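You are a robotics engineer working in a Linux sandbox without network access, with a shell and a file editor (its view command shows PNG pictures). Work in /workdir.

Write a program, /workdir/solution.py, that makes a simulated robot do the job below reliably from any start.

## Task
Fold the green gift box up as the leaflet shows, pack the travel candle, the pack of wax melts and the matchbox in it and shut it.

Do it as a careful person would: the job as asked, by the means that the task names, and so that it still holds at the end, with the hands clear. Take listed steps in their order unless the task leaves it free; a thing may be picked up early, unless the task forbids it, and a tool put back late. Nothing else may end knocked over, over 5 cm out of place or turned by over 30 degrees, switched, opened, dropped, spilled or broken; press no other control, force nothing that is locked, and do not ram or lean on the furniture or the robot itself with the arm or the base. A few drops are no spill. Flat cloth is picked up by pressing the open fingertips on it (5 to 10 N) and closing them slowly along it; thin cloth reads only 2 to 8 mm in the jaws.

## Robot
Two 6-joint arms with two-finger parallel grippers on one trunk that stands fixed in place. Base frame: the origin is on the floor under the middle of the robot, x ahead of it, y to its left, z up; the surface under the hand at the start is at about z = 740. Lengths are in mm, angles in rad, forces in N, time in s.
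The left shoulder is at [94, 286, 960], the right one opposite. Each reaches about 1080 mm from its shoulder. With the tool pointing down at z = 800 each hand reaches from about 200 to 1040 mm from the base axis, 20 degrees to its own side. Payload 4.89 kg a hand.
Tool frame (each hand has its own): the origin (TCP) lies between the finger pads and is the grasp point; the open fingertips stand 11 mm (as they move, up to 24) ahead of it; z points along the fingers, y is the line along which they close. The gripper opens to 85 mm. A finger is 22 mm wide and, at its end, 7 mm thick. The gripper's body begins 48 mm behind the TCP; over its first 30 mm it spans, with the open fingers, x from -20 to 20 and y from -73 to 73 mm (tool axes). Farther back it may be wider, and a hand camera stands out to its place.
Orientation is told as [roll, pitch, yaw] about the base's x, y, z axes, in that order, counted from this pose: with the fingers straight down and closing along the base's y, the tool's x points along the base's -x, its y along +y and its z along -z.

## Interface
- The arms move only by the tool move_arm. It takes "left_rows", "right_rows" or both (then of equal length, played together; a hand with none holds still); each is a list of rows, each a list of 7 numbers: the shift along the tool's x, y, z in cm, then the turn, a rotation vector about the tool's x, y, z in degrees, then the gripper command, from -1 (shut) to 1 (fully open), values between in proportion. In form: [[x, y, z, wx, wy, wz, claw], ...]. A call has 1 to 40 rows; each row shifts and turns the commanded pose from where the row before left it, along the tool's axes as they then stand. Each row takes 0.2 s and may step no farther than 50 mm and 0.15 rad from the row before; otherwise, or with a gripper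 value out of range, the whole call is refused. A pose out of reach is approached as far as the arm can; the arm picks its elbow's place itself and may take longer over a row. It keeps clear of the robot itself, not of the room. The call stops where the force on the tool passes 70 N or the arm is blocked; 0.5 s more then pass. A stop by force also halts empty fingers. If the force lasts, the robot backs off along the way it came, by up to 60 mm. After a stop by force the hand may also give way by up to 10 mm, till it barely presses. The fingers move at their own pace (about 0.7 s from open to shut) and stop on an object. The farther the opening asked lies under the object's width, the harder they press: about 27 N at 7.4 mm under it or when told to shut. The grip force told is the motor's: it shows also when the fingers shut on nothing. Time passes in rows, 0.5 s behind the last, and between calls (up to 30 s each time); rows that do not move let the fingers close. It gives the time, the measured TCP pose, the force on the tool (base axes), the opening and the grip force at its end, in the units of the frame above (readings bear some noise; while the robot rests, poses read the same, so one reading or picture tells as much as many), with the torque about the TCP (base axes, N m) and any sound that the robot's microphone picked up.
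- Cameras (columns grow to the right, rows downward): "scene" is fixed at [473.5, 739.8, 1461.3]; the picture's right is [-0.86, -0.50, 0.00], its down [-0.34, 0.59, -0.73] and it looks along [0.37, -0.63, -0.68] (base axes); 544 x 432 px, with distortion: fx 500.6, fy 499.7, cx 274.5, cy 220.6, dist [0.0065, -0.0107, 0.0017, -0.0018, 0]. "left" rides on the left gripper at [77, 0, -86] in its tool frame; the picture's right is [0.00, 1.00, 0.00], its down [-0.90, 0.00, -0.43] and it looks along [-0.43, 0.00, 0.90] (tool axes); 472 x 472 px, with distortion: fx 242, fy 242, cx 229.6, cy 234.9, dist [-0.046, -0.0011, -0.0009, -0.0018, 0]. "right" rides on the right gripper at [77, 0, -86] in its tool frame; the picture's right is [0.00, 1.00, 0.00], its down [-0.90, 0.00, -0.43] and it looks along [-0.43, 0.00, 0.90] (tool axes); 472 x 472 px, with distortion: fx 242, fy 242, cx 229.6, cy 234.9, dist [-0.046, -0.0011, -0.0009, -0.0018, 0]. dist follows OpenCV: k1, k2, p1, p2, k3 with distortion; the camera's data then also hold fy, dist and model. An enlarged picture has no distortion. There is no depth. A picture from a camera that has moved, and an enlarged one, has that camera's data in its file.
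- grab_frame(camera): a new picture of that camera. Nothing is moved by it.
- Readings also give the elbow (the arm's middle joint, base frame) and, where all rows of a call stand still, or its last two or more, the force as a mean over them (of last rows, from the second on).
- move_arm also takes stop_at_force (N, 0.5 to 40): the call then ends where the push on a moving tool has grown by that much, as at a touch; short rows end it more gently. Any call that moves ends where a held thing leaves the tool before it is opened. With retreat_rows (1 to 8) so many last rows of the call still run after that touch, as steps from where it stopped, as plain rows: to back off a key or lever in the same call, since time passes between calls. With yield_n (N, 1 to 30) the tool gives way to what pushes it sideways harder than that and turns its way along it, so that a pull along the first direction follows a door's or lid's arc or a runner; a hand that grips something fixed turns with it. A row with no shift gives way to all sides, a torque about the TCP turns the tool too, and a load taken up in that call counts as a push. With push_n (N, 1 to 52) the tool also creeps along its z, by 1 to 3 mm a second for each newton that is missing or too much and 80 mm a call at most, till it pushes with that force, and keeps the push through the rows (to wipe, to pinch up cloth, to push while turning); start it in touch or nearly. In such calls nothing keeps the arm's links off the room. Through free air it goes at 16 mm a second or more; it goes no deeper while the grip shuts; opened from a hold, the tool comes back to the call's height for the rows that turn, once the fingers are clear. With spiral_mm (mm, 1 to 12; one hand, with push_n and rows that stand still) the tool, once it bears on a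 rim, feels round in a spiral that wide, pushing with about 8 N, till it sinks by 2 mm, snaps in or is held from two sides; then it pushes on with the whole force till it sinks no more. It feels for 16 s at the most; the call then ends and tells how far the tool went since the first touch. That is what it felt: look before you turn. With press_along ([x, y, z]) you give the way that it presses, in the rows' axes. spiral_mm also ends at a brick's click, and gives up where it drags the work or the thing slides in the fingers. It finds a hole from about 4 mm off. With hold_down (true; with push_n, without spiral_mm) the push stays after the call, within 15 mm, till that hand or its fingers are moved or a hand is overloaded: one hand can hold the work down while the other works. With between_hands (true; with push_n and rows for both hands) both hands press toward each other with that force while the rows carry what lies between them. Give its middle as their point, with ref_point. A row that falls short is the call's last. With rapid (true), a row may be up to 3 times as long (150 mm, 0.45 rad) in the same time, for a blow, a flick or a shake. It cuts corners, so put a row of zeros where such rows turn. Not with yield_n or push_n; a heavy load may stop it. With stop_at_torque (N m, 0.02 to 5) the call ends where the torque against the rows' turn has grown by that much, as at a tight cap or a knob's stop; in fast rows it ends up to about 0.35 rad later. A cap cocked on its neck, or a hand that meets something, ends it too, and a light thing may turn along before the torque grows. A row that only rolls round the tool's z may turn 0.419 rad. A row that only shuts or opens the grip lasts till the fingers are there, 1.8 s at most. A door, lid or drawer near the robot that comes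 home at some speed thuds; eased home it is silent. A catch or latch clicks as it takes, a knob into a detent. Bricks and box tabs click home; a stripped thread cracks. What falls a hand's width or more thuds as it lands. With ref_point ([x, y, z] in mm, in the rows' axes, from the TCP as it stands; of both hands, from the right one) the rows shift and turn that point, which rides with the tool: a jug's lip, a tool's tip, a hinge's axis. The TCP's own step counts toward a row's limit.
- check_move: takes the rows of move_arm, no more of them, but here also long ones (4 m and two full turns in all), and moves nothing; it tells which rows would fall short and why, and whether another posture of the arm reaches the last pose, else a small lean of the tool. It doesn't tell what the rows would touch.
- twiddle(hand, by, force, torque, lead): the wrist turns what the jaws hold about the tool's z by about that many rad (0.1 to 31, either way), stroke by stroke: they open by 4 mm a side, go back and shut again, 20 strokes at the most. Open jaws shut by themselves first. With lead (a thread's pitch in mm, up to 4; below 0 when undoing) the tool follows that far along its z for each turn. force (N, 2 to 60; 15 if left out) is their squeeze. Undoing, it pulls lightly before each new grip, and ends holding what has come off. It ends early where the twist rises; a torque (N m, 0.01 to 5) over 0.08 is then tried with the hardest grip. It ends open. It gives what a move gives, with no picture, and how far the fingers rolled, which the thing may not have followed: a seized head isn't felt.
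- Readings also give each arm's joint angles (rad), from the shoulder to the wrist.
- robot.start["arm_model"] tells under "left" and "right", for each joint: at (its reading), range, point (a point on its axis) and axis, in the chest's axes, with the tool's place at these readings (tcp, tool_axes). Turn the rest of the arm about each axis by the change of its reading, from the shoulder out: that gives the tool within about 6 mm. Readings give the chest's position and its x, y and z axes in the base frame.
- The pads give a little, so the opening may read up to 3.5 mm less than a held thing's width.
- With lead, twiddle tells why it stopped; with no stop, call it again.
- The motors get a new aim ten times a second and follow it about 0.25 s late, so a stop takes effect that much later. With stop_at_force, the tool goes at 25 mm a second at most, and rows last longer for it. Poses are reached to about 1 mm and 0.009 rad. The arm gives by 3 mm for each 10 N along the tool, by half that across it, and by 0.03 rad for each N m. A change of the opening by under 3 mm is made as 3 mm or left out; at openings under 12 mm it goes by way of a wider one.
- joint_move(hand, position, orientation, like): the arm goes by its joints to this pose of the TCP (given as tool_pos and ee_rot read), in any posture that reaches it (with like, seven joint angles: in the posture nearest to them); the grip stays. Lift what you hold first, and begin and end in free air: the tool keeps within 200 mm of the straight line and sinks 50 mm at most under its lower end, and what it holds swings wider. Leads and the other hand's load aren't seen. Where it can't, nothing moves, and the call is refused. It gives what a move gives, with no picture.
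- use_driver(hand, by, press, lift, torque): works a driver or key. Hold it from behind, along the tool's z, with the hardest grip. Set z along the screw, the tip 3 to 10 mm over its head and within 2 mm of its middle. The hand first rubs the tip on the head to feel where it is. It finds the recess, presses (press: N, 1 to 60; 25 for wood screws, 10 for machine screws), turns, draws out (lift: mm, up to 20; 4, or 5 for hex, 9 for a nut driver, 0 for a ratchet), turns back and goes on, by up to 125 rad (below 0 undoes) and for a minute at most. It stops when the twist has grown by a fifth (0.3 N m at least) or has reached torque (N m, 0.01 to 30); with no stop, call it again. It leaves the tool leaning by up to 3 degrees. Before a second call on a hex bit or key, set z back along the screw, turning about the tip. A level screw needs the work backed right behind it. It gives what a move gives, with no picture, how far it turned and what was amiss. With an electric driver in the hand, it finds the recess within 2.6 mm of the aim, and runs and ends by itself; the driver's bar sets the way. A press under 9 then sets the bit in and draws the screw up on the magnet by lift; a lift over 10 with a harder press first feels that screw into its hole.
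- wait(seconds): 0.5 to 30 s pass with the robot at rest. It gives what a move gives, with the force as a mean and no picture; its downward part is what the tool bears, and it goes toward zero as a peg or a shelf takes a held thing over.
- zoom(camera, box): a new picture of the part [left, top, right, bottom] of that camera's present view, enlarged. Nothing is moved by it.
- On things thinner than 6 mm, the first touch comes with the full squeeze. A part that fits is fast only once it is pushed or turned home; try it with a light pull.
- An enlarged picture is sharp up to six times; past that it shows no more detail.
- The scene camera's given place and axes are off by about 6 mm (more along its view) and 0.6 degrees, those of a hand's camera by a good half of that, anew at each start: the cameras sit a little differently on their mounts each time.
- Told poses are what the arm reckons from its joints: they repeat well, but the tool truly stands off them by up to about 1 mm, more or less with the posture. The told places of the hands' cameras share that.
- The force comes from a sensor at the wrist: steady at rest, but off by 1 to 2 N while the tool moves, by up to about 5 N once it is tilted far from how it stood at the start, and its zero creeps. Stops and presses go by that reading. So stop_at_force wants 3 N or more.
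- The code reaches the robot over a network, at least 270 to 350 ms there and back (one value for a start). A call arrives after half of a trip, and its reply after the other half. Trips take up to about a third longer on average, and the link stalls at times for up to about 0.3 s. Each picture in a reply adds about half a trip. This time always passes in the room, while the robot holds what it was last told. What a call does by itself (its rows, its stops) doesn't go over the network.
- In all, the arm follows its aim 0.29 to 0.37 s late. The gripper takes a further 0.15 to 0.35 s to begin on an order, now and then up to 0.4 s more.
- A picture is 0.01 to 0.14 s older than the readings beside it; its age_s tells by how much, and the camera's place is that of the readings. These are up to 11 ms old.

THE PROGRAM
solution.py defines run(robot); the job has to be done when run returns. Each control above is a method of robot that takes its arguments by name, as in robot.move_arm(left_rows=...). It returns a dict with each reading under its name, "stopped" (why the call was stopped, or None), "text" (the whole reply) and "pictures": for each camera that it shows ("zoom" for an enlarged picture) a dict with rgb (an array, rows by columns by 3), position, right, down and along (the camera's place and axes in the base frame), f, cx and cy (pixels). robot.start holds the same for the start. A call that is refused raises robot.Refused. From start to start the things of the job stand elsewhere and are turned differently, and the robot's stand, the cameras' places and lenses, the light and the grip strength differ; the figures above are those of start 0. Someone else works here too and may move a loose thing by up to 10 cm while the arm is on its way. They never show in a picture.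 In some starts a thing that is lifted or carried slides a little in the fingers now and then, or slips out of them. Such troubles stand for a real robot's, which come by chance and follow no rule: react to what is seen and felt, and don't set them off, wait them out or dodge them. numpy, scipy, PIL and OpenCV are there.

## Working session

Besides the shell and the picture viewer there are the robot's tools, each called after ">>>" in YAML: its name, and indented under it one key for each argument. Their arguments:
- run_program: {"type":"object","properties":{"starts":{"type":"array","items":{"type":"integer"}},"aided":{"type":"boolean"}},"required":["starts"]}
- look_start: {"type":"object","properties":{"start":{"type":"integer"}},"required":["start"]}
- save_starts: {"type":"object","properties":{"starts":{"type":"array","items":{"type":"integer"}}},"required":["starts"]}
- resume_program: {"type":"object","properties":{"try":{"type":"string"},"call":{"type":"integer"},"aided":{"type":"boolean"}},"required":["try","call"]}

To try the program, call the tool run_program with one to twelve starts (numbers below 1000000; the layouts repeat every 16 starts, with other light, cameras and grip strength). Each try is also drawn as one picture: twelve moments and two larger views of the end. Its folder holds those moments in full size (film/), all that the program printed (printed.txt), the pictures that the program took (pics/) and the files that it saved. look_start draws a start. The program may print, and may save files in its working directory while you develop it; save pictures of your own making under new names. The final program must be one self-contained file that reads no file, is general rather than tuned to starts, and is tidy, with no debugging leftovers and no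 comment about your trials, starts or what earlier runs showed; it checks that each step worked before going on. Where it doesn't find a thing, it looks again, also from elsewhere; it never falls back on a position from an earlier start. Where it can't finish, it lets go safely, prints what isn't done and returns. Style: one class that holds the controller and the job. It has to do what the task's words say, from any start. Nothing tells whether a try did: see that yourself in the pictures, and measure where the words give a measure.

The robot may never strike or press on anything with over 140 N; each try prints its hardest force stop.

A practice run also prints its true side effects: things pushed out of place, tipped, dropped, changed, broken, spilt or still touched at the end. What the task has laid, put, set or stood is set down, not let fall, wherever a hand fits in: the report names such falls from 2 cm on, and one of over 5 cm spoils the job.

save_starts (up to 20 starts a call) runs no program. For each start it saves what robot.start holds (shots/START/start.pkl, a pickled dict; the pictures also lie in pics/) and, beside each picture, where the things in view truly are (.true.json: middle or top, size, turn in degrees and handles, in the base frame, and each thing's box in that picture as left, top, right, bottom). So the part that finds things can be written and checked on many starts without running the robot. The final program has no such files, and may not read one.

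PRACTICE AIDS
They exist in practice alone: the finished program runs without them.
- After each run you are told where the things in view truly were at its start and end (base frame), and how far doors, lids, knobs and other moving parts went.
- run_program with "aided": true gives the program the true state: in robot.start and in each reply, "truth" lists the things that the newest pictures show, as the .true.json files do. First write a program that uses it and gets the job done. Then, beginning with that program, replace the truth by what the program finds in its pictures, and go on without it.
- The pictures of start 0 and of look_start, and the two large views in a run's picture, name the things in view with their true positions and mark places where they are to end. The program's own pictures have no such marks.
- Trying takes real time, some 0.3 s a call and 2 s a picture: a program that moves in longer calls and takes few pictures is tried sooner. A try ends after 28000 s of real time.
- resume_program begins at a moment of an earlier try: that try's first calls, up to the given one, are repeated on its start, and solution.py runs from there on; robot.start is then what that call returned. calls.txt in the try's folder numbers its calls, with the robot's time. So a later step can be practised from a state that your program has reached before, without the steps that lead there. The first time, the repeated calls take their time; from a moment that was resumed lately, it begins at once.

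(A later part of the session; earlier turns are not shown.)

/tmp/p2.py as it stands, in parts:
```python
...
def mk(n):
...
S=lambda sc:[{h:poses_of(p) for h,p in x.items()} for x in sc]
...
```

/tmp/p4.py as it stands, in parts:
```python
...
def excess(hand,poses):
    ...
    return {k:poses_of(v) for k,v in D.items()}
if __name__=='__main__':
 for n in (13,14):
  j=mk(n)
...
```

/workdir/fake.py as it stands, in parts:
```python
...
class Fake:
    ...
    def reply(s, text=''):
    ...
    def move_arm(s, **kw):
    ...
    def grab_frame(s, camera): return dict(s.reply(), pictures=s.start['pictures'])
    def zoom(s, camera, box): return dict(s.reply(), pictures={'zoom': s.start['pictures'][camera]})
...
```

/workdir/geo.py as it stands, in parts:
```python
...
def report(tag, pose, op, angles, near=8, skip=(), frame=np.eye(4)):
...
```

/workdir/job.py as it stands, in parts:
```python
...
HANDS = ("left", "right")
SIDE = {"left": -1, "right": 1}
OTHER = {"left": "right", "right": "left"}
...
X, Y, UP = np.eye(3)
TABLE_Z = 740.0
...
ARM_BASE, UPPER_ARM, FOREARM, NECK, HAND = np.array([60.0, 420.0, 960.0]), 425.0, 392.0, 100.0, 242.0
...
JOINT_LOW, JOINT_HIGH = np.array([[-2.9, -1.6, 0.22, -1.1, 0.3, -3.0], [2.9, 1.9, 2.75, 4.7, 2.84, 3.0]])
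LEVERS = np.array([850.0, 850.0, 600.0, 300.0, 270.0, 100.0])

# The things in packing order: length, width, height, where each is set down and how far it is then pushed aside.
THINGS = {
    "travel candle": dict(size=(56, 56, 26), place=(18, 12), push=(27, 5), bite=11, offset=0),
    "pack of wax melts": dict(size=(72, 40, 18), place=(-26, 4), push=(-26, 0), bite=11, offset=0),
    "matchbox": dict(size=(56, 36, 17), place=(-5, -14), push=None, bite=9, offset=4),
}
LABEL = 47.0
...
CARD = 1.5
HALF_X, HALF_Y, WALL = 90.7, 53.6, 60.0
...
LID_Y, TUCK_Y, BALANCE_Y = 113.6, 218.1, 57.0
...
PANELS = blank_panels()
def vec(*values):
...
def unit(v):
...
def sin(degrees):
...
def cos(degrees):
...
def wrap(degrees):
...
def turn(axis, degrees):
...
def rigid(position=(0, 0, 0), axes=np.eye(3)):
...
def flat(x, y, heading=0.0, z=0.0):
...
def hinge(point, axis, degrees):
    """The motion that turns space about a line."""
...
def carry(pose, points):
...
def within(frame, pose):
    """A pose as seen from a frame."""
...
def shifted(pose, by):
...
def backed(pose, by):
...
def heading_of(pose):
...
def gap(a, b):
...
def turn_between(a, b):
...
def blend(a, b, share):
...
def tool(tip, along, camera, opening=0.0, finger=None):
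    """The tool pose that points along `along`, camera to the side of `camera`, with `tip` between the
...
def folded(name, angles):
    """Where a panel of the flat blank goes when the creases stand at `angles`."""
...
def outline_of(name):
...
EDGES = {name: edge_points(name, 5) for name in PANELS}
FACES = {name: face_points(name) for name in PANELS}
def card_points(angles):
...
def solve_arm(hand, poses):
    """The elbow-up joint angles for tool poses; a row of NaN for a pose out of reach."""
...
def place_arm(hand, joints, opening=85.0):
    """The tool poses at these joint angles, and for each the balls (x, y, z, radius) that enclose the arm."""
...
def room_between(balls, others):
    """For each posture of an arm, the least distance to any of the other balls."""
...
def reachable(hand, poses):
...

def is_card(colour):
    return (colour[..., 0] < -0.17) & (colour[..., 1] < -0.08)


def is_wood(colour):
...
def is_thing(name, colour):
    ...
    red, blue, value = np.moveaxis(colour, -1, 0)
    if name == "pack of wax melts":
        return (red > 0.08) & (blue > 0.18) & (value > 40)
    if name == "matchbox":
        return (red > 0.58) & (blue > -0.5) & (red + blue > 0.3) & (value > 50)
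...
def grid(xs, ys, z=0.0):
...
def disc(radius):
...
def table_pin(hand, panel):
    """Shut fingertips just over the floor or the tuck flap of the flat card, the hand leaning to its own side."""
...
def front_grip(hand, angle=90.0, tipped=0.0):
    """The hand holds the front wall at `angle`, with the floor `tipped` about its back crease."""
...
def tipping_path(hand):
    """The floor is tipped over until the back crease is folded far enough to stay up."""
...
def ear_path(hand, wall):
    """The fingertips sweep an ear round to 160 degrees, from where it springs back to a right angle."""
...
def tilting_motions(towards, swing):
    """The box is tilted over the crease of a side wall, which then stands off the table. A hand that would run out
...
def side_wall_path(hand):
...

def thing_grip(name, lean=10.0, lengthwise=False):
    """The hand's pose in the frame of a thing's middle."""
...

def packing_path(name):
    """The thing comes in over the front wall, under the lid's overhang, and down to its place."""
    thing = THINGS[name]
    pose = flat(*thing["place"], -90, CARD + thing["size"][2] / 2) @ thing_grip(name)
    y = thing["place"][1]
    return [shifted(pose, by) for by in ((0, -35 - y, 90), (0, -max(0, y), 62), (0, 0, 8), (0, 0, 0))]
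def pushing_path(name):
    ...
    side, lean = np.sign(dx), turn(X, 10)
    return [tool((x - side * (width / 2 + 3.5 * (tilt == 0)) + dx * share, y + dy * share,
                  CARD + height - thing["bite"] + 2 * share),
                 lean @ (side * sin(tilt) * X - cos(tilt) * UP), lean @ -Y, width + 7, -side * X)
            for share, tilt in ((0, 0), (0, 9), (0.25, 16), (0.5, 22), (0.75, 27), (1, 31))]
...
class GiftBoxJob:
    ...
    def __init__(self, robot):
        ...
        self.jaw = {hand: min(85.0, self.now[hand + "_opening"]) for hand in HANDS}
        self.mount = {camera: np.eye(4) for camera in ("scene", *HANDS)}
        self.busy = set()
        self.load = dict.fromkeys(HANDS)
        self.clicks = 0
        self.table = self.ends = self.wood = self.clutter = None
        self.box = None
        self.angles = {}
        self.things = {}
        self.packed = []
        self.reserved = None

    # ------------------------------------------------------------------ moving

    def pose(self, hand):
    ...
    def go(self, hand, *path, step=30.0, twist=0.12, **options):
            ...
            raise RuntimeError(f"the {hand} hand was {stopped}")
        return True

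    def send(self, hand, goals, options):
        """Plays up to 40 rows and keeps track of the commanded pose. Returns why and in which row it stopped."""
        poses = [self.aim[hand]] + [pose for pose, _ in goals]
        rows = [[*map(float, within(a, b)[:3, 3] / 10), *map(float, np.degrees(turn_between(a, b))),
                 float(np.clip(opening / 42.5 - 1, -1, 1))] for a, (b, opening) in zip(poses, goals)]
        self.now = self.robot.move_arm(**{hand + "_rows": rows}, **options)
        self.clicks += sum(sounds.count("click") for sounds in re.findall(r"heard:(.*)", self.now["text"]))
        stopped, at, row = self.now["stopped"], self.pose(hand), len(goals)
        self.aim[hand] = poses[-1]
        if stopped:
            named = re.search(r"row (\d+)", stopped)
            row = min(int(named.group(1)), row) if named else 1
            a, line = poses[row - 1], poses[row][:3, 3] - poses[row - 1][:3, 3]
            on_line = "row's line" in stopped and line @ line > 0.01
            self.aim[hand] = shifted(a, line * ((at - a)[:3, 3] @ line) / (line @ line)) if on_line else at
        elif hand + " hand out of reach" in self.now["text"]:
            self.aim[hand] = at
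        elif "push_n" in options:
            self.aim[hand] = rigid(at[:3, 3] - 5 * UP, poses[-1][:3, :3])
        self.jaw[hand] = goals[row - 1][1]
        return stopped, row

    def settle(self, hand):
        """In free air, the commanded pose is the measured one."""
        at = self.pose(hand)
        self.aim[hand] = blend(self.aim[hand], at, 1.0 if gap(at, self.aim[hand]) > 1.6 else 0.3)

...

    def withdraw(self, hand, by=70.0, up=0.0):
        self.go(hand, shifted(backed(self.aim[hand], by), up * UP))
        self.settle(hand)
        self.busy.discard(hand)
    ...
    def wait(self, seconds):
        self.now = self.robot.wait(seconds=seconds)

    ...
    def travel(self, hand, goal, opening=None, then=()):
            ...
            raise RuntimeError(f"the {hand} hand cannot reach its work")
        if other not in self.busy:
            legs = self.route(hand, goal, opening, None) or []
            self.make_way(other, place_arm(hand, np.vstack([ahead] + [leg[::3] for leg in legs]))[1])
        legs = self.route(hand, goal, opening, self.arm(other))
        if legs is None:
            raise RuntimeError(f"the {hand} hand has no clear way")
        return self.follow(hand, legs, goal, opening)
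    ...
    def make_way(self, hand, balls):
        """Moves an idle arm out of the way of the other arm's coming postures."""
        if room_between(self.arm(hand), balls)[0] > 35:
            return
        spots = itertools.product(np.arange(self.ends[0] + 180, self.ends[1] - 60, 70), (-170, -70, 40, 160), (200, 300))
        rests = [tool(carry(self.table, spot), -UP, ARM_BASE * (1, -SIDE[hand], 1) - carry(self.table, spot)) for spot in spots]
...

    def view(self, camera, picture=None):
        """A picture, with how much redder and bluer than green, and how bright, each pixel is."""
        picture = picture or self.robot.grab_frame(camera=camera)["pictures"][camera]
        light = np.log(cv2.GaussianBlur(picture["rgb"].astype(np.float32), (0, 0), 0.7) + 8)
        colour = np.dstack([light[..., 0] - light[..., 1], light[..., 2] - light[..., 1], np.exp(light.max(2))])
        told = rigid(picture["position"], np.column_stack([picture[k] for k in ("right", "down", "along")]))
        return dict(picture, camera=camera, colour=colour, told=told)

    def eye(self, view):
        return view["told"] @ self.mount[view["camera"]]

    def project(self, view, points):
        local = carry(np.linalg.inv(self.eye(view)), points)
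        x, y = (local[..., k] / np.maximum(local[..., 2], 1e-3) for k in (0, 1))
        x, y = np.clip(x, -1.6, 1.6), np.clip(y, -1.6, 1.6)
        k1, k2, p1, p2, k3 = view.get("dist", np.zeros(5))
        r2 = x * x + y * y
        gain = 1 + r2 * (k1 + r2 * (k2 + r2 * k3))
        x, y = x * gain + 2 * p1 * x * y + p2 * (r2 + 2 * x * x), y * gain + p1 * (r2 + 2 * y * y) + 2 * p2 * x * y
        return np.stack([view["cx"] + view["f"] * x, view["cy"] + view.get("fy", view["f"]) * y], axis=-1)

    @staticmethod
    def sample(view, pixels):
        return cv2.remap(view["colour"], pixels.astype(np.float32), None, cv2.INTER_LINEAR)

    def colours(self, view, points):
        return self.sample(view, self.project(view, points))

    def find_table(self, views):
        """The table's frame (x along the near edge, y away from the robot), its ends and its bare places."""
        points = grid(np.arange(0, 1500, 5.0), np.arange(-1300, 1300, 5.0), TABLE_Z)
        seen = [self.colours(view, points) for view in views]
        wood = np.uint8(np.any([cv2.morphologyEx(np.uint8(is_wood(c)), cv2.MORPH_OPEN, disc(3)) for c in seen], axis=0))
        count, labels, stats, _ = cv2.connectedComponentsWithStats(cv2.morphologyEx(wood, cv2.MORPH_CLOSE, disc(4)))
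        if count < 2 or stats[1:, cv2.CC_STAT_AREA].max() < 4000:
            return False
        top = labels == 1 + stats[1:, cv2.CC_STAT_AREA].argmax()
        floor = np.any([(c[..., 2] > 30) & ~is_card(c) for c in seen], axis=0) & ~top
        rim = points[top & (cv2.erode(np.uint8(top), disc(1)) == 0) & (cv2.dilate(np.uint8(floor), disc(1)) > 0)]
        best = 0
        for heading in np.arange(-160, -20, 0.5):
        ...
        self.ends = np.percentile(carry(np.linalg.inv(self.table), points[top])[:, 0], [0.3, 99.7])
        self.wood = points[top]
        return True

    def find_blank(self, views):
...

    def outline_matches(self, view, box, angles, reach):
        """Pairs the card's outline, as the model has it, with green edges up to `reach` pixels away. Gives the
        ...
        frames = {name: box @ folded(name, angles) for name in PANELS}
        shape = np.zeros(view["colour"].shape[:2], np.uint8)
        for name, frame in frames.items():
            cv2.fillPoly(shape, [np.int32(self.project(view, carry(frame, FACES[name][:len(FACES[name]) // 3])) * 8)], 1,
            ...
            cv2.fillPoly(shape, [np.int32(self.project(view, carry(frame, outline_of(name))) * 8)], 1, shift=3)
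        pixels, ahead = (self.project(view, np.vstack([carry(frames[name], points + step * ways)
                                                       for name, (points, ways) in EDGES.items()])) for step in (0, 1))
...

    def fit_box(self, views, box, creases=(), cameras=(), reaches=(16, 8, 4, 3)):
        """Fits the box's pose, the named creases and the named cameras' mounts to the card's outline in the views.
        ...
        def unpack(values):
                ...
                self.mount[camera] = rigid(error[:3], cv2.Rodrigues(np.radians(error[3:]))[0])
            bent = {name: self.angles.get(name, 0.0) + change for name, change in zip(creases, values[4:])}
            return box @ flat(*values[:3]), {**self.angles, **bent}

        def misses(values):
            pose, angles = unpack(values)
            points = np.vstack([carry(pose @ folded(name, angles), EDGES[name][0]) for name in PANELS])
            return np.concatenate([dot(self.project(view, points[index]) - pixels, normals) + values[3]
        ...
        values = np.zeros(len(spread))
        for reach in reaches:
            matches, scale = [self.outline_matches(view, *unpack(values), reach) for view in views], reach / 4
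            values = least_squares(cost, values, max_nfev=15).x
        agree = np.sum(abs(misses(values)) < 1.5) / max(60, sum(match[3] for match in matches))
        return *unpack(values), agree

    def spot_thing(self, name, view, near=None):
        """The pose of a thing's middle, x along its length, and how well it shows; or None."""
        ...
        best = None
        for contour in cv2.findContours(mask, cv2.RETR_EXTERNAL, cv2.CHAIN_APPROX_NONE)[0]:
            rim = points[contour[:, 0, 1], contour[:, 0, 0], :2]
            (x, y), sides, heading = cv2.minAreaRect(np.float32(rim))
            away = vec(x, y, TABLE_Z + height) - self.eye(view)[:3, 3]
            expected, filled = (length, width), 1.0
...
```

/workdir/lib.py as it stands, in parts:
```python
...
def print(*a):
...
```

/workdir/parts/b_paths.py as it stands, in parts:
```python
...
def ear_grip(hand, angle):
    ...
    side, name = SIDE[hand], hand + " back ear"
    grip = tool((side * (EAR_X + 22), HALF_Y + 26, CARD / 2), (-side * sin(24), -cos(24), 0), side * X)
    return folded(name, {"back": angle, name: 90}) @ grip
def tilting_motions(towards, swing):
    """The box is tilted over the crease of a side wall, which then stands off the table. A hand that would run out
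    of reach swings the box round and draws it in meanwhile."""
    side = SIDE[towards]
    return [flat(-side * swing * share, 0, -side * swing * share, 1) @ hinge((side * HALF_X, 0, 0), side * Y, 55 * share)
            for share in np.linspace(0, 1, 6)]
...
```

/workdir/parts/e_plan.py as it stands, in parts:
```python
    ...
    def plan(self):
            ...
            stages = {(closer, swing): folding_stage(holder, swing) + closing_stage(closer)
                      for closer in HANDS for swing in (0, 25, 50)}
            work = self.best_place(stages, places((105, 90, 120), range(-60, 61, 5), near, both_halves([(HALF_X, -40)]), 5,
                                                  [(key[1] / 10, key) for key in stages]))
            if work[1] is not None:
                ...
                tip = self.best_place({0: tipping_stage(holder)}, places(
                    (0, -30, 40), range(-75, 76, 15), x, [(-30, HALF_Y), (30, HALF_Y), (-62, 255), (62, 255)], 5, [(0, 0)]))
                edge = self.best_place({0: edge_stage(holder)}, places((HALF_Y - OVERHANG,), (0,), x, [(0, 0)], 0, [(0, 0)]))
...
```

```bash
cd /workdir && cat > /tmp/p6.py <<'E'
exec(open('/tmp/p2.py').read().split("if __name__")[0])
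for n,xs in ((14,(-80,-40,0,40,80)),):
    j=mk(n); print(j.table[:2,3]@j.table[:2,1],heading_of(j.table))
    for x in xs:
      for y,hd in ((100,45),(105,50),(105,55),(105,60),(105,65)):
        box=j.table@flat(x,y,hd)
        print(n,x,hd,[(k,e) for k,e in enumerate(round(max(-99,j.ease(box,[sc]))) for sc in S(folding_stage('right',50)+closing_stage('right'))) if e<28])
    for x in range(-100,200,50): print(x,[[round(max(-99,j.ease(j.table@flat(x,y,hd),S(tipping_stage('right'))))) for hd in (45,60,75)] for y in (-30,0,40)])
E
python3 /tmp/p6.py
```

```text
594.1053674750009 -133.75712966918945
14 -80 45 [(5, -99)]
14 -80 50 [(0, 27), (5, -99), (13, -99)]
14 -80 55 [(0, 8), (5, -99), (13, -99)]
14 -80 60 [(0, -99), (1, 20), (5, -99), (10, -99), (13, -99)]
14 -80 65 [(0, -99), (1, -99), (4, 20), (5, 20), (10, -99), (13, -99)]
14 -40 45 [(5, -99)]
14 -40 50 [(5, -99), (13, 13)]
14 -40 55 [(1, 27), (5, -99), (13, -99)]
14 -40 60 [(1, 12), (5, 12), (10, 21), (13, -99)]
14 -40 65 [(0, 21), (1, -99), (5, 26), (10, -99), (13, -99)]
14 0 45 [(5, -99)]
14 0 50 [(5, -99)]
14 0 55 [(1, 17), (5, -99), (13, -99)]
14 0 60 [(1, -99), (5, 16), (13, -99)]
14 0 65 [(1, -99), (6, 27), (10, 15), (13, -99)]
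14 40 45 [(5, -99)]
14 40 50 [(1, 19), (5, -99)]
14 40 55 [(1, -99), (5, -99)]
14 40 60 [(1, -99), (5, 18), (13, -99)]
14 40 65 [(1, -99), (6, 21), (13, -99)]
14 80 45 [(1, 26), (5, -99)]
14 80 50 [(1, -99), (5, -99)]
14 80 55 [(1, -99), (5, -99), (13, 26)]
14 80 60 [(1, -99), (5, 17), (6, 24), (13, 18)]
14 80 65 [(1, -99), (6, 15), (13, -99)]
-100 [[-99, -99, -99], [-99, -99, -99], [-99, -99, -99]]
-50 [[-99, -99, -99], [-99, -99, -99], [-99, -99, -99]]
0 [[-99, -99, -99], [-99, -99, -99], [-99, -99, -99]]
50 [[16, 22, -99], [-99, -99, -99], [-99, -99, -99]]
100 [[-99, 28, 28], [-99, 28, 26], [-99, 12, -99]]
150 [[-99, -99, -99], [-99, 28, -99], [-99, 28, -99]]
```

```bash
cd /workdir && sed -i 's/(-side \* sin(24), -cos(24), 0)/(-side * sin(34), -cos(34), 0)/' parts/b_paths.py && ./build && cat > /tmp/p7.py <<'E'
exec(open('/tmp/p4.py').read().split("if __name__=='__main__':\n for n in (13")[0])
import geo
for B in (55,62,75,89):
  for op in (30,2):
    A={'back':B,'front':86,'left front ear':93,'left back ear':90,'right front ear':93,'right back ear':90}
    geo.report(f'{B} {op}',ear_grip('left',B),op,A,near=14)
j=mk(14)
for x in (-80,-40,0,40,80):
  for y,hd in ((100,45),(105,50),(105,55),(105,60)):
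    box=j.table@flat(x,y,hd); out=[]
    for k,sc in enumerate(S(folding_stage('right',70)+closing_stage('right'))):
        e=j.ease(box,[sc])
        if e<28: out.append((k,round(max(-99,e)),{h[0]:(round(excess(h,box@P).max()),np.flatnonzero(np.isnan(solve_arm(h,box@P)[:,0])).tolist()) for h,P in sc.items() if excess(h,box@P).max()>-20 or not reachable(h,box@P)}))
    print(x,hd,out)
for x,y,hd in ((0,0,60),(50,0,60),(150,-30,60),(200,0,60),(100,0,45)):
    box=j.table@flat(x,y,hd); print(x,y,hd,{h[0]:(round(excess(h,box@P).max()),np.flatnonzero(np.isnan(solve_arm(h,box@P)[:,0])).tolist()) for h,P in S(tipping_stage('right'))[0].items()})
E
python3 /tmp/p7.py
```

```text
55 30 back:pad 14
55 2 back:pad 13 | left back ear:pad 1
62 30 back:pad 14
62 2 back:pad 13 | left back ear:pad 1
75 30 back:pad 14
75 2 back:pad 13 | left back ear:pad 1
89 30 back:pad 14
89 2 back:pad 13 | left front ear:link 7 | left back ear:pad 1
-80 45 []
-80 50 [(0, 27, {'r': (-13, [])}), (13, -99, {'r': (16, [0])})]
-80 55 [(0, 8, {'r': (0, [])}), (13, -99, {'r': (45, [0, 1, 2, 3])})]
-80 60 [(0, -99, {'r': (12, [1])}), (10, -99, {'r': (13, [0])}), (13, -99, {'r': (71, [0, 1, 2, 3])})]
-40 45 []
-40 50 [(13, 13, {'r': (-4, [])})]
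-40 55 [(13, -99, {'r': (23, [0])})]
-40 60 [(10, 21, {'r': (-9, [])}), (13, -99, {'r': (48, [0, 1, 2, 3])})]
0 45 []
0 50 []
0 55 [(13, -99, {'r': (3, [0])})]
0 60 [(13, -99, {'r': (27, [0])})]
40 45 []
40 50 []
40 55 []
40 60 [(13, -99, {'r': (7, [0])})]
80 45 []
80 50 []
80 55 [(13, 26, {})]
80 60 [(6, 23, {}), (13, 18, {'r': (-12, [])})]
0 0 60 {'r': (48, [13, 14]), 'l': (-54, [])}
50 0 60 {'r': (9, [14]), 'l': (-71, [])}
150 -30 60 {'r': (-87, [0]), 'l': (-125, [])}
200 0 60 {'r': (-103, [0]), 'l': (-103, [])}
100 0 45 {'r': (-62, [0]), 'l': (11, [0, 1])}
```

```bash
cd /workdir && python3 - <<'E'
p='parts/b_paths.py'; s=open(p).read()
s=s.replace("flat(-side * swing * share, 0, -side * swing * share, 1)","flat(0, 0, -side * swing * share, 1)").replace("swings the box round and draws it in meanwhile","swings the box round meanwhile")
open(p,'w').write(s)
p='parts/e_plan.py'; s=open(p).read()
s=s.replace("for swing in (0, 25, 50)","for swing in (0, 30, 65)").replace("(0, -30, 40), range(-75, 76, 15)","(0, -30, 30), np.arange(-75, 76, 7.5)").replace("key[1] / 10","key[1] / 20")
open(p,'w').write(s)
E
./build; python3 /tmp/p1.py 13 14 2 3 & python3 /tmp/p1.py 29 30 8 24; wait
```

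```text
13 blank (42,218,50) edge (-192,26,-0) tip (-72,0,53) right work (-12,90,35) (588,-358,-99) right 65 ease 28 28 28 3s
14 blank (-33,193,46) edge (-52,26,0) tip (38,0,53) right work (-22,105,40) (691,-289,-94) right 65 ease 28 28 24 4s
2 blank (-31,146,-14) edge (52,26,0) tip (82,-30,0) left work (52,105,0) (732,152,-90) left 30 ease 28 25 28 1s
3 blank (22,139,131) edge (18,26,0) tip (48,-30,0) left work (18,105,0) (740,160,-91) left 30 ease 28 13 28 1s
29 blank (-53,219,50) edge (-289,26,-0) tip (-169,0,53) right work (-109,90,35) (583,-362,-99) right 65 ease 28 28 28 4s
30 blank (-31,216,50) edge (-104,26,-0) tip (16,0,52) right work (-44,105,40) (686,-273,-94) right 65 ease 28 28 28 3s
8 blank (71,111,-18) edge (161,26,-0) tip (221,0,30) right work (191,105,50) (668,116,-84) left 0 ease 28 28 28 2s
24 blank (71,105,-18) edge (156,26,-0) tip (216,0,30) right work (216,105,45) (655,101,-89) left 0 ease 28 28 28 2s
```

```bash
cd /workdir && python3 - <<'E'
p='parts/c_move.py'; s=open(p).read()
a=s.index('        self.mount = {'); b=s.index('    # ------------------------------------------------------------------ moving')
s=s[:a]+'''        self.busy = set()
        self.load = dict.fromkeys(HANDS)
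        self.clicks = 0
        self.mount = {camera: np.eye(4) for camera in ("scene", *HANDS)}
        self.on_hand = {hand: within(self.pose(hand), camera_pose(self.now["pictures"][hand])) for hand in HANDS}
        # Until the table is seen, all that lies ahead at its height counts as solid.
        self.table, self.ends, self.clutter = flat(300, 0, -90, TABLE_Z), vec(-700, 700), None
        self.box, self.angles = None, {}
        self.things, self.packed = {}, []
        self.edge_place = self.tip_place = self.work_place = self.holder = self.closer = self.swing = None

'''+s[b:]
s=s.replace('''        self.now = self.robot.move_arm(**{hand + "_rows": rows}, **options)
        self.clicks += sum(sounds.count("click") for sounds in re.findall(r"heard:(.*)", self.now["text"]))
''','''        self.take_reply(self.robot.move_arm(**{hand + "_rows": rows}, **options))
''')
s=s.replace('''    def settle(self''','''    def take_reply(self, reply):
        self.now = reply
        self.clicks += sum(sounds.count("click") for sounds in re.findall(r"heard:(.*)", reply["text"]))

    def settle(self''')
s=s.replace("self.now = self.robot.wait(seconds=seconds)","self.take_reply(self.robot.wait(seconds=seconds))")
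s=s.replace('''    def withdraw(self, hand, by=70.0, up=0.0):
        self.go(hand, shifted(backed(self.aim[hand], by), up * UP))
''','''    def withdraw(self, hand, by=55.0, up=0.0, opening=None):
        if opening is not None:
            self.set_jaw(hand, opening)
        self.go(hand, shifted(backed(self.aim[hand], by), up * UP))
''')
s=s.replace('''        if other not in self.busy:
            legs = self.route(hand, goal, opening, None) or []
''','''        if other not in self.busy:
            legs = self.route(hand, goal, opening, self.arm(other)) or self.route(hand, goal, opening, None) or []
''')
s=s.replace('''        if room_between(self.arm(hand), balls)[0] > 35:
            return
''','''        if room_between(self.arm(hand), balls)[0] > 15:
            return
''')
open(p,'w').write(s)

p='parts/a_head.py'; s=open(p).read()
s=s.replace('''def is_card(colour):''','''def camera_pose(picture):
    return rigid(picture["position"], np.column_stack([picture[axis] for axis in ("right", "down", "along")]))


def is_card(colour):''')
s=s.replace('place=(-5, -14)','place=(-4, -14)')
s=s.replace('''LEVERS = np.array([850.0, 850.0, 600.0, 300.0, 270.0, 100.0])
''','''LEVERS = np.array([850.0, 850.0, 600.0, 300.0, 270.0, 100.0])
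HAND_CAMERA = np.array([77.0, 0.0, -86.0])
''')
open(p,'w').write(s)

p='parts/b_paths.py'; s=open(p).read()
a=s.index('def thing_grip'); b=s.index('def packing_path')
s=s[:a]+'''def thing_grip(name, heading=0.0, lean=10.0):
    """Pose and opening of a hand that holds a thing, in the frame of the thing's middle. As they are left out,
    `heading` and `lean` give the grip for packing."""
    thing = THINGS[name]
    length, width, height = thing["size"]
    across = length if heading % 180 else width
    tip = (thing["offset"] * (across == width), 0, max(height - thing["bite"], 3 + 11 * abs(sin(lean))) - height / 2)
    return flat(0, 0, heading) @ tool(tip, (-sin(lean), 0, -cos(lean)), X, across), across


def thing_grips(name, leans, step):
    return [thing_grip(name, heading, lean) for lean in leans for heading in range(0, 360, 30 if name == CANDLE else step)]


'''+s[b:]
s=s.replace("@ thing_grip(name)\n","@ thing_grip(name)[0]\n")
open(p,'w').write(s)
p='parts/a_head.py'; s=open(p).read()
s=s.replace('''THINGS = {
    "travel candle": dict''','''CANDLE, MELTS, MATCHBOX = "travel candle", "pack of wax melts", "matchbox"
THINGS = {
    CANDLE: dict''').replace('''    "pack of wax melts": dict''','''    MELTS: dict''').replace('''    "matchbox": dict''','''    MATCHBOX: dict''')
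s=s.replace('name == "pack of wax melts"','name == MELTS').replace('name == "matchbox"','name == MATCHBOX')
open(p,'w').write(s)

p='parts/d_see.py'; s=open(p).read()
a=s.index('    def view(self'); b=s.index('    def eye(self')
s=s[:a]+'''    def view(self, camera, picture=None):
        """A picture, with how much redder and bluer than green, and how bright, each pixel is. The arms are
        blacked out."""
        picture = picture or self.robot.grab_frame(camera=camera)["pictures"][camera]
        light = np.log(cv2.GaussianBlur(picture["rgb"].astype(np.float32), (0, 0), 0.7) + 8)
        colour = np.dstack([light[..., 0] - light[..., 1], light[..., 2] - light[..., 1], np.exp(light.max(2))])
        view = dict(picture, camera=camera, colour=colour, told=camera_pose(picture))
        around = np.array([(cos(a) * cos(b), sin(a) * cos(b), sin(b)) for a in range(0, 360, 45) for b in (-60, 0, 60)])
        for hand in HANDS:
            for ball in self.arm(hand)[0, :24 if hand == camera else 38]:
                shell = ball[:3] + around * (ball[3] * 1.15 + 4)
                if carry(np.linalg.inv(view["told"]), shell)[:, 2].min() > 15:
                    cv2.fillConvexPoly(colour, cv2.convexHull(np.int32(self.project(view, shell))), (0, 0, 0))
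        return view

    def close_up(self, camera, target, radius):
        """An enlarged view of what lies within `radius` of the target."""
        picture = self.robot.start["pictures"][camera]
        told = camera_pose(picture) if camera == "scene" else self.pose(camera) @ self.on_hand[camera]
        middle = self.project(dict(picture, camera=camera, told=told), target)
        half, size = picture["f"] * radius / np.linalg.norm(target - told[:3, 3]), vec(*picture["rgb"].shape[1::-1])
        half = np.minimum(half, size / 2)
        middle = np.clip(middle, half, size - half)
        box = [int(edge) for edge in np.r_[middle - half, middle + half]]
        return self.view(camera, self.robot.zoom(camera=camera, box=box)["pictures"]["zoom"])

    def look(self, hand, target, radius, way, distance, camera=(0, 0, 0)):
        """A close-up of the target from about `distance` away in the direction `way`, if it can be with the camera on
        the hand's side `camera`; None if the hand gets nowhere near."""
        ways = np.array([unit(way)] + [(cos(a) * cos(up), sin(a) * cos(up), sin(up))
                                       for up in (25, 38, 51, 64, 77) for a in range(0, 360, 20 + 20 * (up > 70))])
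        poses, costs = [], []
        for towards, share in itertools.product(ways[ways @ ways[0] > 0.4], (1, 0.8, 1.3)):
            aimed = tool((0, 0, 0), -towards, X + 0.1 * Y)[:3, :3]
            for roll in range(0, 360, 30):
                axes = aimed @ turn(UP, roll)
                poses.append(rigid(target + towards * distance * share - axes @ HAND_CAMERA, axes))
                costs.append(5 * np.linalg.norm(towards - ways[0]) + 4 * abs(share - 1) - 3 * axes[:, 0] @ camera)
        joints = solve_arm(hand, poses)
        costs = np.where(joints[:, 2] > 0.4, costs + abs(joints - self.joints(hand)) @ LEVERS / 700, np.inf)
        near, beside, tries = self.loose_points(), self.arm(OTHER[hand]), 0
        for k in np.argsort(costs)[:min(400, np.isfinite(costs).sum())]:
            arm = place_arm(hand, joints[k], self.jaw[hand])[1]
            sight = np.c_[np.linspace(carry(poses[k], HAND_CAMERA), target, 8)[:-2], np.full(6, 20)]
            hindered = OTHER[hand] in self.busy and min(room_between(arm, beside) - 25, room_between(beside, sight)) < 0
            if self.room(arm, near) > 30 and not hindered and tries < 4:
                try:
                    self.travel(hand, poses[k])
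                except RuntimeError:
                    tries += 1
                    continue
                self.make_way(OTHER[hand], sight + (0, 0, 0, 40))
                return self.close_up(hand, target, radius)
        return None

'''+s[b:]
s=s.replace('''        wood = np.uint8(np.any([cv2.morphologyEx(np.uint8(is_wood(c)), cv2.MORPH_OPEN, disc(3)) for c in seen], axis=0))
        count, labels, stats, _ = cv2.connectedComponentsWithStats(cv2.morphologyEx(wood, cv2.MORPH_CLOSE, disc(4)))
        if count < 2 or stats[1:, cv2.CC_STAT_AREA].max() < 4000:
            return False
        top = labels == 1 + stats[1:, cv2.CC_STAT_AREA].argmax()
        floor = np.any([(c[..., 2] > 30) & ~is_card(c) for c in seen], axis=0) & ~top
''','''        wood = np.any([cv2.morphologyEx(np.uint8(is_wood(c)), cv2.MORPH_OPEN, disc(3)) for c in seen], axis=0)
        card = np.any([is_card(c) for c in seen], axis=0)
        count, labels, stats, _ = cv2.connectedComponentsWithStats(
            cv2.morphologyEx(np.uint8(wood | card), cv2.MORPH_CLOSE, disc(4)))
        if count < 2 or stats[1:, cv2.CC_STAT_AREA].max() < 4000:
            return False
        top = (labels == 1 + stats[1:, cv2.CC_STAT_AREA].argmax()) & (cv2.morphologyEx(np.uint8(wood), cv2.MORPH_CLOSE, disc(4)) > 0)
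        floor = np.any([c[..., 2] > 30 for c in seen], axis=0) & ~card & ~top
''')
s=s.replace('''"""The table's frame (x along the near edge, y away from the robot), its ends and its bare places."""''','''"""Sets the table's frame (x along the near edge, y away from the robot) and its ends."""''')
s=s.replace('''        self.wood = points[top]
        return True
''','''        return True

    def find_edge(self, view):
        """Sets the table's frame more exactly, by a view of its near edge from above."""
        xs, ys = np.arange(*self.ends, 4.0), np.arange(-50, 50.0)
        colour = self.colours(view, carry(self.table, grid(xs, ys)))
        wood = np.float32(is_wood(colour))
        floor = (1 - wood) * ~is_card(colour) * (colour[..., 2] > 25)
        step = cv2.blur(wood, (1, 13))[13:] * cv2.blur(floor, (1, 13))[:-13]
        seen = step.max(0) > 0.7
        if seen.sum() < 40:
            return False
        edge = np.c_[xs, ys[step.argmax(0)] + 6.5][seen]
        dx, dy, x, y = cv2.fitLine(np.float32(edge), cv2.DIST_HUBER, 0, 0.01, 0.01).ravel()
        self.table = self.table @ flat(0, y - x * dy / dx, np.degrees(np.arctan(dy / dx)))
        return True

    def find_clutter(self, views):
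        """Notes where anything but the card and the three things stands on the table."""
        cells = grid(np.arange(self.ends[0] + 40, self.ends[1] - 40, 5.0), np.arange(60, 640, 5.0))
        points = carry(self.table, cells)
        seen = [self.colours(view, points) for view in views]
        free = [is_wood(c) for c in seen] + [np.linalg.norm(points - pose[:3, 3], axis=2) < 65 for pose in self.things.values()]
        free.append(cKDTree(self.loose_points()).query(points)[0] < 30)
        taken = np.any([c[..., 2] > 30 for c in seen], axis=0) & ~np.any(free, axis=0)
        taken = cv2.morphologyEx(np.uint8(taken), cv2.MORPH_OPEN, disc(3)) > 0
        self.clutter = cKDTree(np.vstack([cells[taken], cells[-1]])[:, :2])
''')
a=s.index('    def outline_matches'); 
s=s[:a]+'''    def silhouette(self, view, box, angles, scale=1.0):
        shape = np.zeros(np.int32(scale * vec(*view["colour"].shape[:2])), np.uint8)
        for name in PANELS:
            corners = self.project(view, carry(box @ folded(name, angles), outline_of(name)))
            cv2.fillPoly(shape, [np.int32(corners * scale * 8)], 1, shift=3)
        return shape

    def search_box(self, views, creases):
        """Shifts, turns and bends the model until it covers the green in the views best. Returns pose and angles."""
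        def unpack(values):
            bent = {name: self.angles.get(name, 0.0) + change for name, change in zip(creases, values[3:])}
            return self.box @ flat(*values[:3]), {**self.angles, **bent}

        def cover(values):
            total = sum((vote * self.silhouette(view, *unpack(values), 0.3)).sum() for view, vote in zip(views, votes))
            return total / green - 1e-4 * abs(values).sum()

        votes = [cv2.resize(np.float32(np.where(is_card(view["colour"]), 1, -1.0 * (view["colour"][..., 2] > 32))),
                            self.silhouette(view, self.box, {}, 0.3).shape[::-1], interpolation=cv2.INTER_AREA)
                 for view in views]
        green = sum(np.maximum(vote, 0).sum() for vote in votes) + 1
        values = np.zeros(3 + len(creases))
        best = cover(values)
        for step in (4, 40, 40, 16, 16, 16, 6, 6):
            for change in np.diag([1, 1, 0.4] + [1] * len(creases)) * step:
                for trial in (values + change, values - change):
                    score = cover(trial)
                    if score > best:
                        best, values = score, trial
        return unpack(values)

'''+s[a:]
a=s.index('        shape = np.zeros(view["colour"].shape[:2], np.uint8)\n        for name, frame'); b=s.index('        pixels, ahead = ')
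s=s[:a]+'        shape = self.silhouette(view, box, angles)\n'+s[b:]
s=s.replace("def fit_box(self, views, box, creases=(), cameras=(), reaches=(16, 8, 4, 3)):","def fit_box(self, views, box, angles, creases, cameras):")
s=s.replace('''            bent = {name: self.angles.get(name, 0.0) + change for name, change in zip(creases, values[4:])}
            return box @ flat(*values[:3]), {**self.angles, **bent}

        def misses(values):
            pose, angles = unpack(values)
            points = np.vstack([carry(pose @ folded(name, angles), EDGES[name][0]) for name in PANELS])''','''            bent = {name: angles.get(name, 0.0) + change for name, change in zip(creases, values[4:])}
            return box @ flat(*values[:3]), {**angles, **bent}

        def misses(values):
            pose, bent = unpack(values)
            points = np.vstack([carry(pose @ folded(name, bent), EDGES[name][0]) for name in PANELS])''')
s=s.replace("for reach in reaches:","for reach in (20, 10, 6, 4):").replace("abs(misses(values)) < 1.5","abs(misses(values)) < 2.5")
a=s.index('    def spot_thing'); 
s=s[:a]+'''    def locate_box(self, *vantages, creases=(), cameras=()):
        """Measures the box's pose and the named creases. A vantage is a hand, the direction in the box's frame that
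        it looks from, and optionally the side for its camera. Where the views don't agree with the model, the hands
        look again from farther away."""
        points = card_points(self.angles)
        middle = (points.min(0) + points.max(0)) / 2
        radius = np.linalg.norm(points - middle, axis=1).max() + 20
        for farther, swing in ((1, 0), (1.35, 35), (1.35, -35)):
            target, axes, views = carry(self.box, middle), self.box[:3, :3] @ turn(UP, swing), []
            for hand, way, *camera in vantages:
                views.append(self.look(hand, target, radius * farther, axes @ way, (200 + 0.75 * radius) * farther,
                                       *(axes @ side for side in camera)))
            views = [view for view in views if view] + [self.close_up("scene", target, radius * farther + 40)]
            if farther > 1 and self.angles.get("back", 0) < 10:
                blank = self.find_blank(views)
                self.box = self.box if blank is None else blank
            mounts = dict(self.mount)
            box, angles, agree = self.fit_box(views, *self.search_box(views, creases), creases, cameras)
            if agree > 0.6:
                self.box, self.angles = box, angles
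                return views
            self.mount = mounts
        raise RuntimeError("the box cannot be made out")

'''+s[a:]
a=s.index('            away = vec(x, y'); 
s=s[:a]+'''            pose = flat(x, y, heading + 90 * (sides[0] < sides[1]), TABLE_Z + height / 2)
            eye = within(pose, self.eye(view))[:3, 3]
            if name == CANDLE:
                ring = self.colours(view, carry(pose, [[(27 * cos(a), 27 * sin(a), height / 2) for a in range(0, 360, 10)]]))
                if np.mean(ring[..., 1] < -0.35) < 0.5:
                    continue
                expected, flank, filled = (LABEL, LABEL), np.zeros(2), np.pi / 4
            else:
                # The sides that face the camera widen the patch.
                expected, flank, filled = (length, width), height * abs(eye[:2]) / eye[2], 1.0
            excess = vec(max(sides), min(sides)) + cell - expected
            extra = np.clip(excess, 0, flank)
            miss = abs(excess - extra).max()
            if miss < 8 and cv2.contourArea(contour) * cell ** 2 > 0.75 * filled * sides[0] * sides[1]:
                worth = 1 / np.linalg.norm(eye) / (4 + miss)
                if best is None or worth > best[1]:
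                    best = pose @ flat(*(-np.sign(eye[:2]) * extra / 2)), worth
        return best

    def spot_things(self, names, views, near=None):
        """Updates the named things' poses from their best view. Returns whether all were seen."""
        seen = 0
        for name in names:
            finds = [find for find in (self.spot_thing(name, view, near) for view in views if view) if find]
            if finds:
                pose, before = max(finds, key=lambda find: find[1])[0], self.things.get(name, np.eye(4))
                turned = 0 if name == CANDLE else wrap(2 * (heading_of(pose) - heading_of(before))) / 2
                self.things[name], seen = rigid(pose[:3, 3], before[:3, :3] @ turn(UP, turned)), seen + 1
        return seen == len(names)

    def roam(self):
        """Views of the whole table from the free hands, from one place after another."""
        middle = self.ends.mean()
        for offset, depth, distance in ((260, 230, 520), (100, 330, 420), (420, 300, 420), (250, 100, 380)):
            for hand in HANDS:
                target = carry(self.table, (middle + SIDE[hand] * offset, depth, 0))
                for looker in (hand, OTHER[hand]):
                    view = looker not in self.busy and self.look(
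                        looker, target, distance, self.table[:3, :3] @ (0, -0.45, 1), distance, -0.3 * self.table[:3, 1])
                    if view:
                        yield view
                        break

'''
s=s.replace('''        for contour in cv2.findContours''','''        for contour in cv2.findContours''')
open(p,'w').write(s)
p='parts/c_move.py'; s=open(p).read()
s=s.replace('''        if room_between(self.arm(hand), balls)[0] > 15:
''','''        if hand in self.busy or room_between(self.arm(hand), balls)[0] > 15:
''')
s=s.replace('''        if other not in self.busy:
            legs = self.route(hand, goal, opening, self.arm(other)) or self.route(hand, goal, opening, None) or []
            self.make_way(other, place_arm(hand, np.vstack([ahead] + [leg[::3] for leg in legs]))[1])
        legs = self.route(hand, goal, opening, self.arm(other))
        if legs is None:
''','''        if other not in self.busy:
            legs = self.route(hand, goal, opening, None) or []
            self.make_way(other, place_arm(hand, np.vstack([ahead] + [leg[::3] for leg in legs]))[1])
        legs = self.route(hand, goal, opening, self.arm(other))
        if legs is None:
''')
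open(p,'w').write(s)
E
cat > parts/f_things.py <<'E'

    def survey(self):
        """Finds the table, the blank, the things and whatever else stands about, and plans the work."""
        views = [self.view(camera, picture) for camera, picture in self.robot.start["pictures"].items()]
        self.find_table(views)
        for count, view in enumerate(self.roam()):
            views.append(view)
            if count == 0:
                continue
            views.append(self.view("scene"))
            if self.find_table(views):
                self.box = self.find_blank(views)
                if self.spot_things(THINGS, views) and self.box is not None:
                    break
        else:
            raise RuntimeError("the table, the blank or one of the things is not to be seen")
        self.find_clutter(views)
        x = within(self.table, self.box)[0, 3]
        for shift in (0, 200, -200):
            target = carry(self.table, (x + shift, 30, 0))
            view = self.look(self.nearest_hand(target), target, 400, UP, 370, -self.table[:3, 1])
            if view and self.find_edge(view):
                self.box = self.fit_box([view, views[-1]], self.box, {}, (), ())[0]
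                return self.plan()
        raise RuntimeError("the table's edge is not to be seen")

    def nearest_hand(self, point):
        return min(set(HANDS) - self.busy, key=lambda hand: np.linalg.norm(ARM_BASE * (1, -SIDE[hand], 1) - point))

    def drag_stops(self):
        """Where the blank is dragged to, one place after the other. It makes a large turn well away from the edge."""
        middle = flat(0, BALANCE_Y)
        lying = within(self.table, self.box @ middle)
        if abs(heading_of(lying)) < 25:
            return [self.edge_place]
        spots = [(x, y) for y in (175, 150, 125) for x in np.linspace(lying[0, 3], within(self.table, self.edge_place)[0, 3], 3)]
        spot = max(spots, key=lambda spot: min(265, self.clutter.query(spot)[0]))
        return [self.table @ flat(*spot, heading) @ np.linalg.inv(middle) for heading in (heading_of(lying), 0)] + [self.edge_place]

    def needed_ground(self):
        """Points of the table that the card or an arm will pass low over while the box is folded."""
        middle, card = flat(0, BALANCE_Y), card_points({})[::2] - (0, BALANCE_Y, 0)
        swung = self.work_place @ flat(0, 0, -SIDE[self.holder] * self.swing)
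        stops = [self.box, *self.drag_stops(), self.tip_place, self.work_place]
        points = [carry(blend(a @ middle, b @ middle, share), card)
                  for a, b in zip(stops, stops[1:]) for share in np.linspace(0, 1, 12)]
        points += [carry(blend(self.work_place, swung, share), FACES[self.holder + " inner"]) for share in (0.3, 0.7, 1)]
        for box, scenes in ((self.edge_place, edge_stage(self.holder)), (self.tip_place, tipping_stage(self.holder)),
                            (self.work_place, folding_stage(self.holder, self.swing))):
            for hand, path in (item for scene in scenes for item in scene.items()):
                balls = place_arm(hand, solve_arm(hand, box @ poses_of(path)))[1].reshape(-1, 4)
                points.append(balls[balls[:, 2] - balls[:, 3] < TABLE_Z + 35, :3])
        return cKDTree(np.vstack(points)[:, :2])

    # ------------------------------------------------------------------ handling the things

    def clear_ground(self):
        """Moves the things out of the way of the folding."""
        self.spot_things(THINGS, [self.view("scene")])
        ground = self.needed_ground()
        for name in THINGS:
            if ground.query(self.things[name][:2, 3])[0] < 55:
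                self.put_aside(name, ground)

    def packers(self, box):
        paths = [poses_of(packing_path(name) + (pushing_path(name) if THINGS[name]["push"] else [])) for name in THINGS]
        return [hand for hand in HANDS if self.ease(box, [{hand: path} for path in paths]) > 3]

    def fitting_grips(self, name, pose, hands, grips):
        """The hands and grips that can take the thing at this pose, the easiest first."""
        near, found = self.loose_points(name), []
        for hand, (grip, width) in itertools.product(hands, grips):
            at = pose @ grip
            joints = solve_arm(hand, [at, shifted(at, 35 * UP), backed(at, 115)])
            if not np.isnan(joints).any() and joints[:, 2].min() > 0.3 and np.ptp(joints[:, 5]) < 2:
                balls = place_arm(hand, joints, min(85, width + 20))[1]
                if self.room(balls, near).min() > 0:
                    cost = 12 * abs(at[2, 2] + 1) + (width > 60) + abs(joints[0] - self.joints(hand)) @ LEVERS / 1500
                    found.append((cost, hand, grip, width))
        return [entry[1:] for entry in sorted(found, key=lambda entry: entry[0])]

    def find_thing(self, name, hand):
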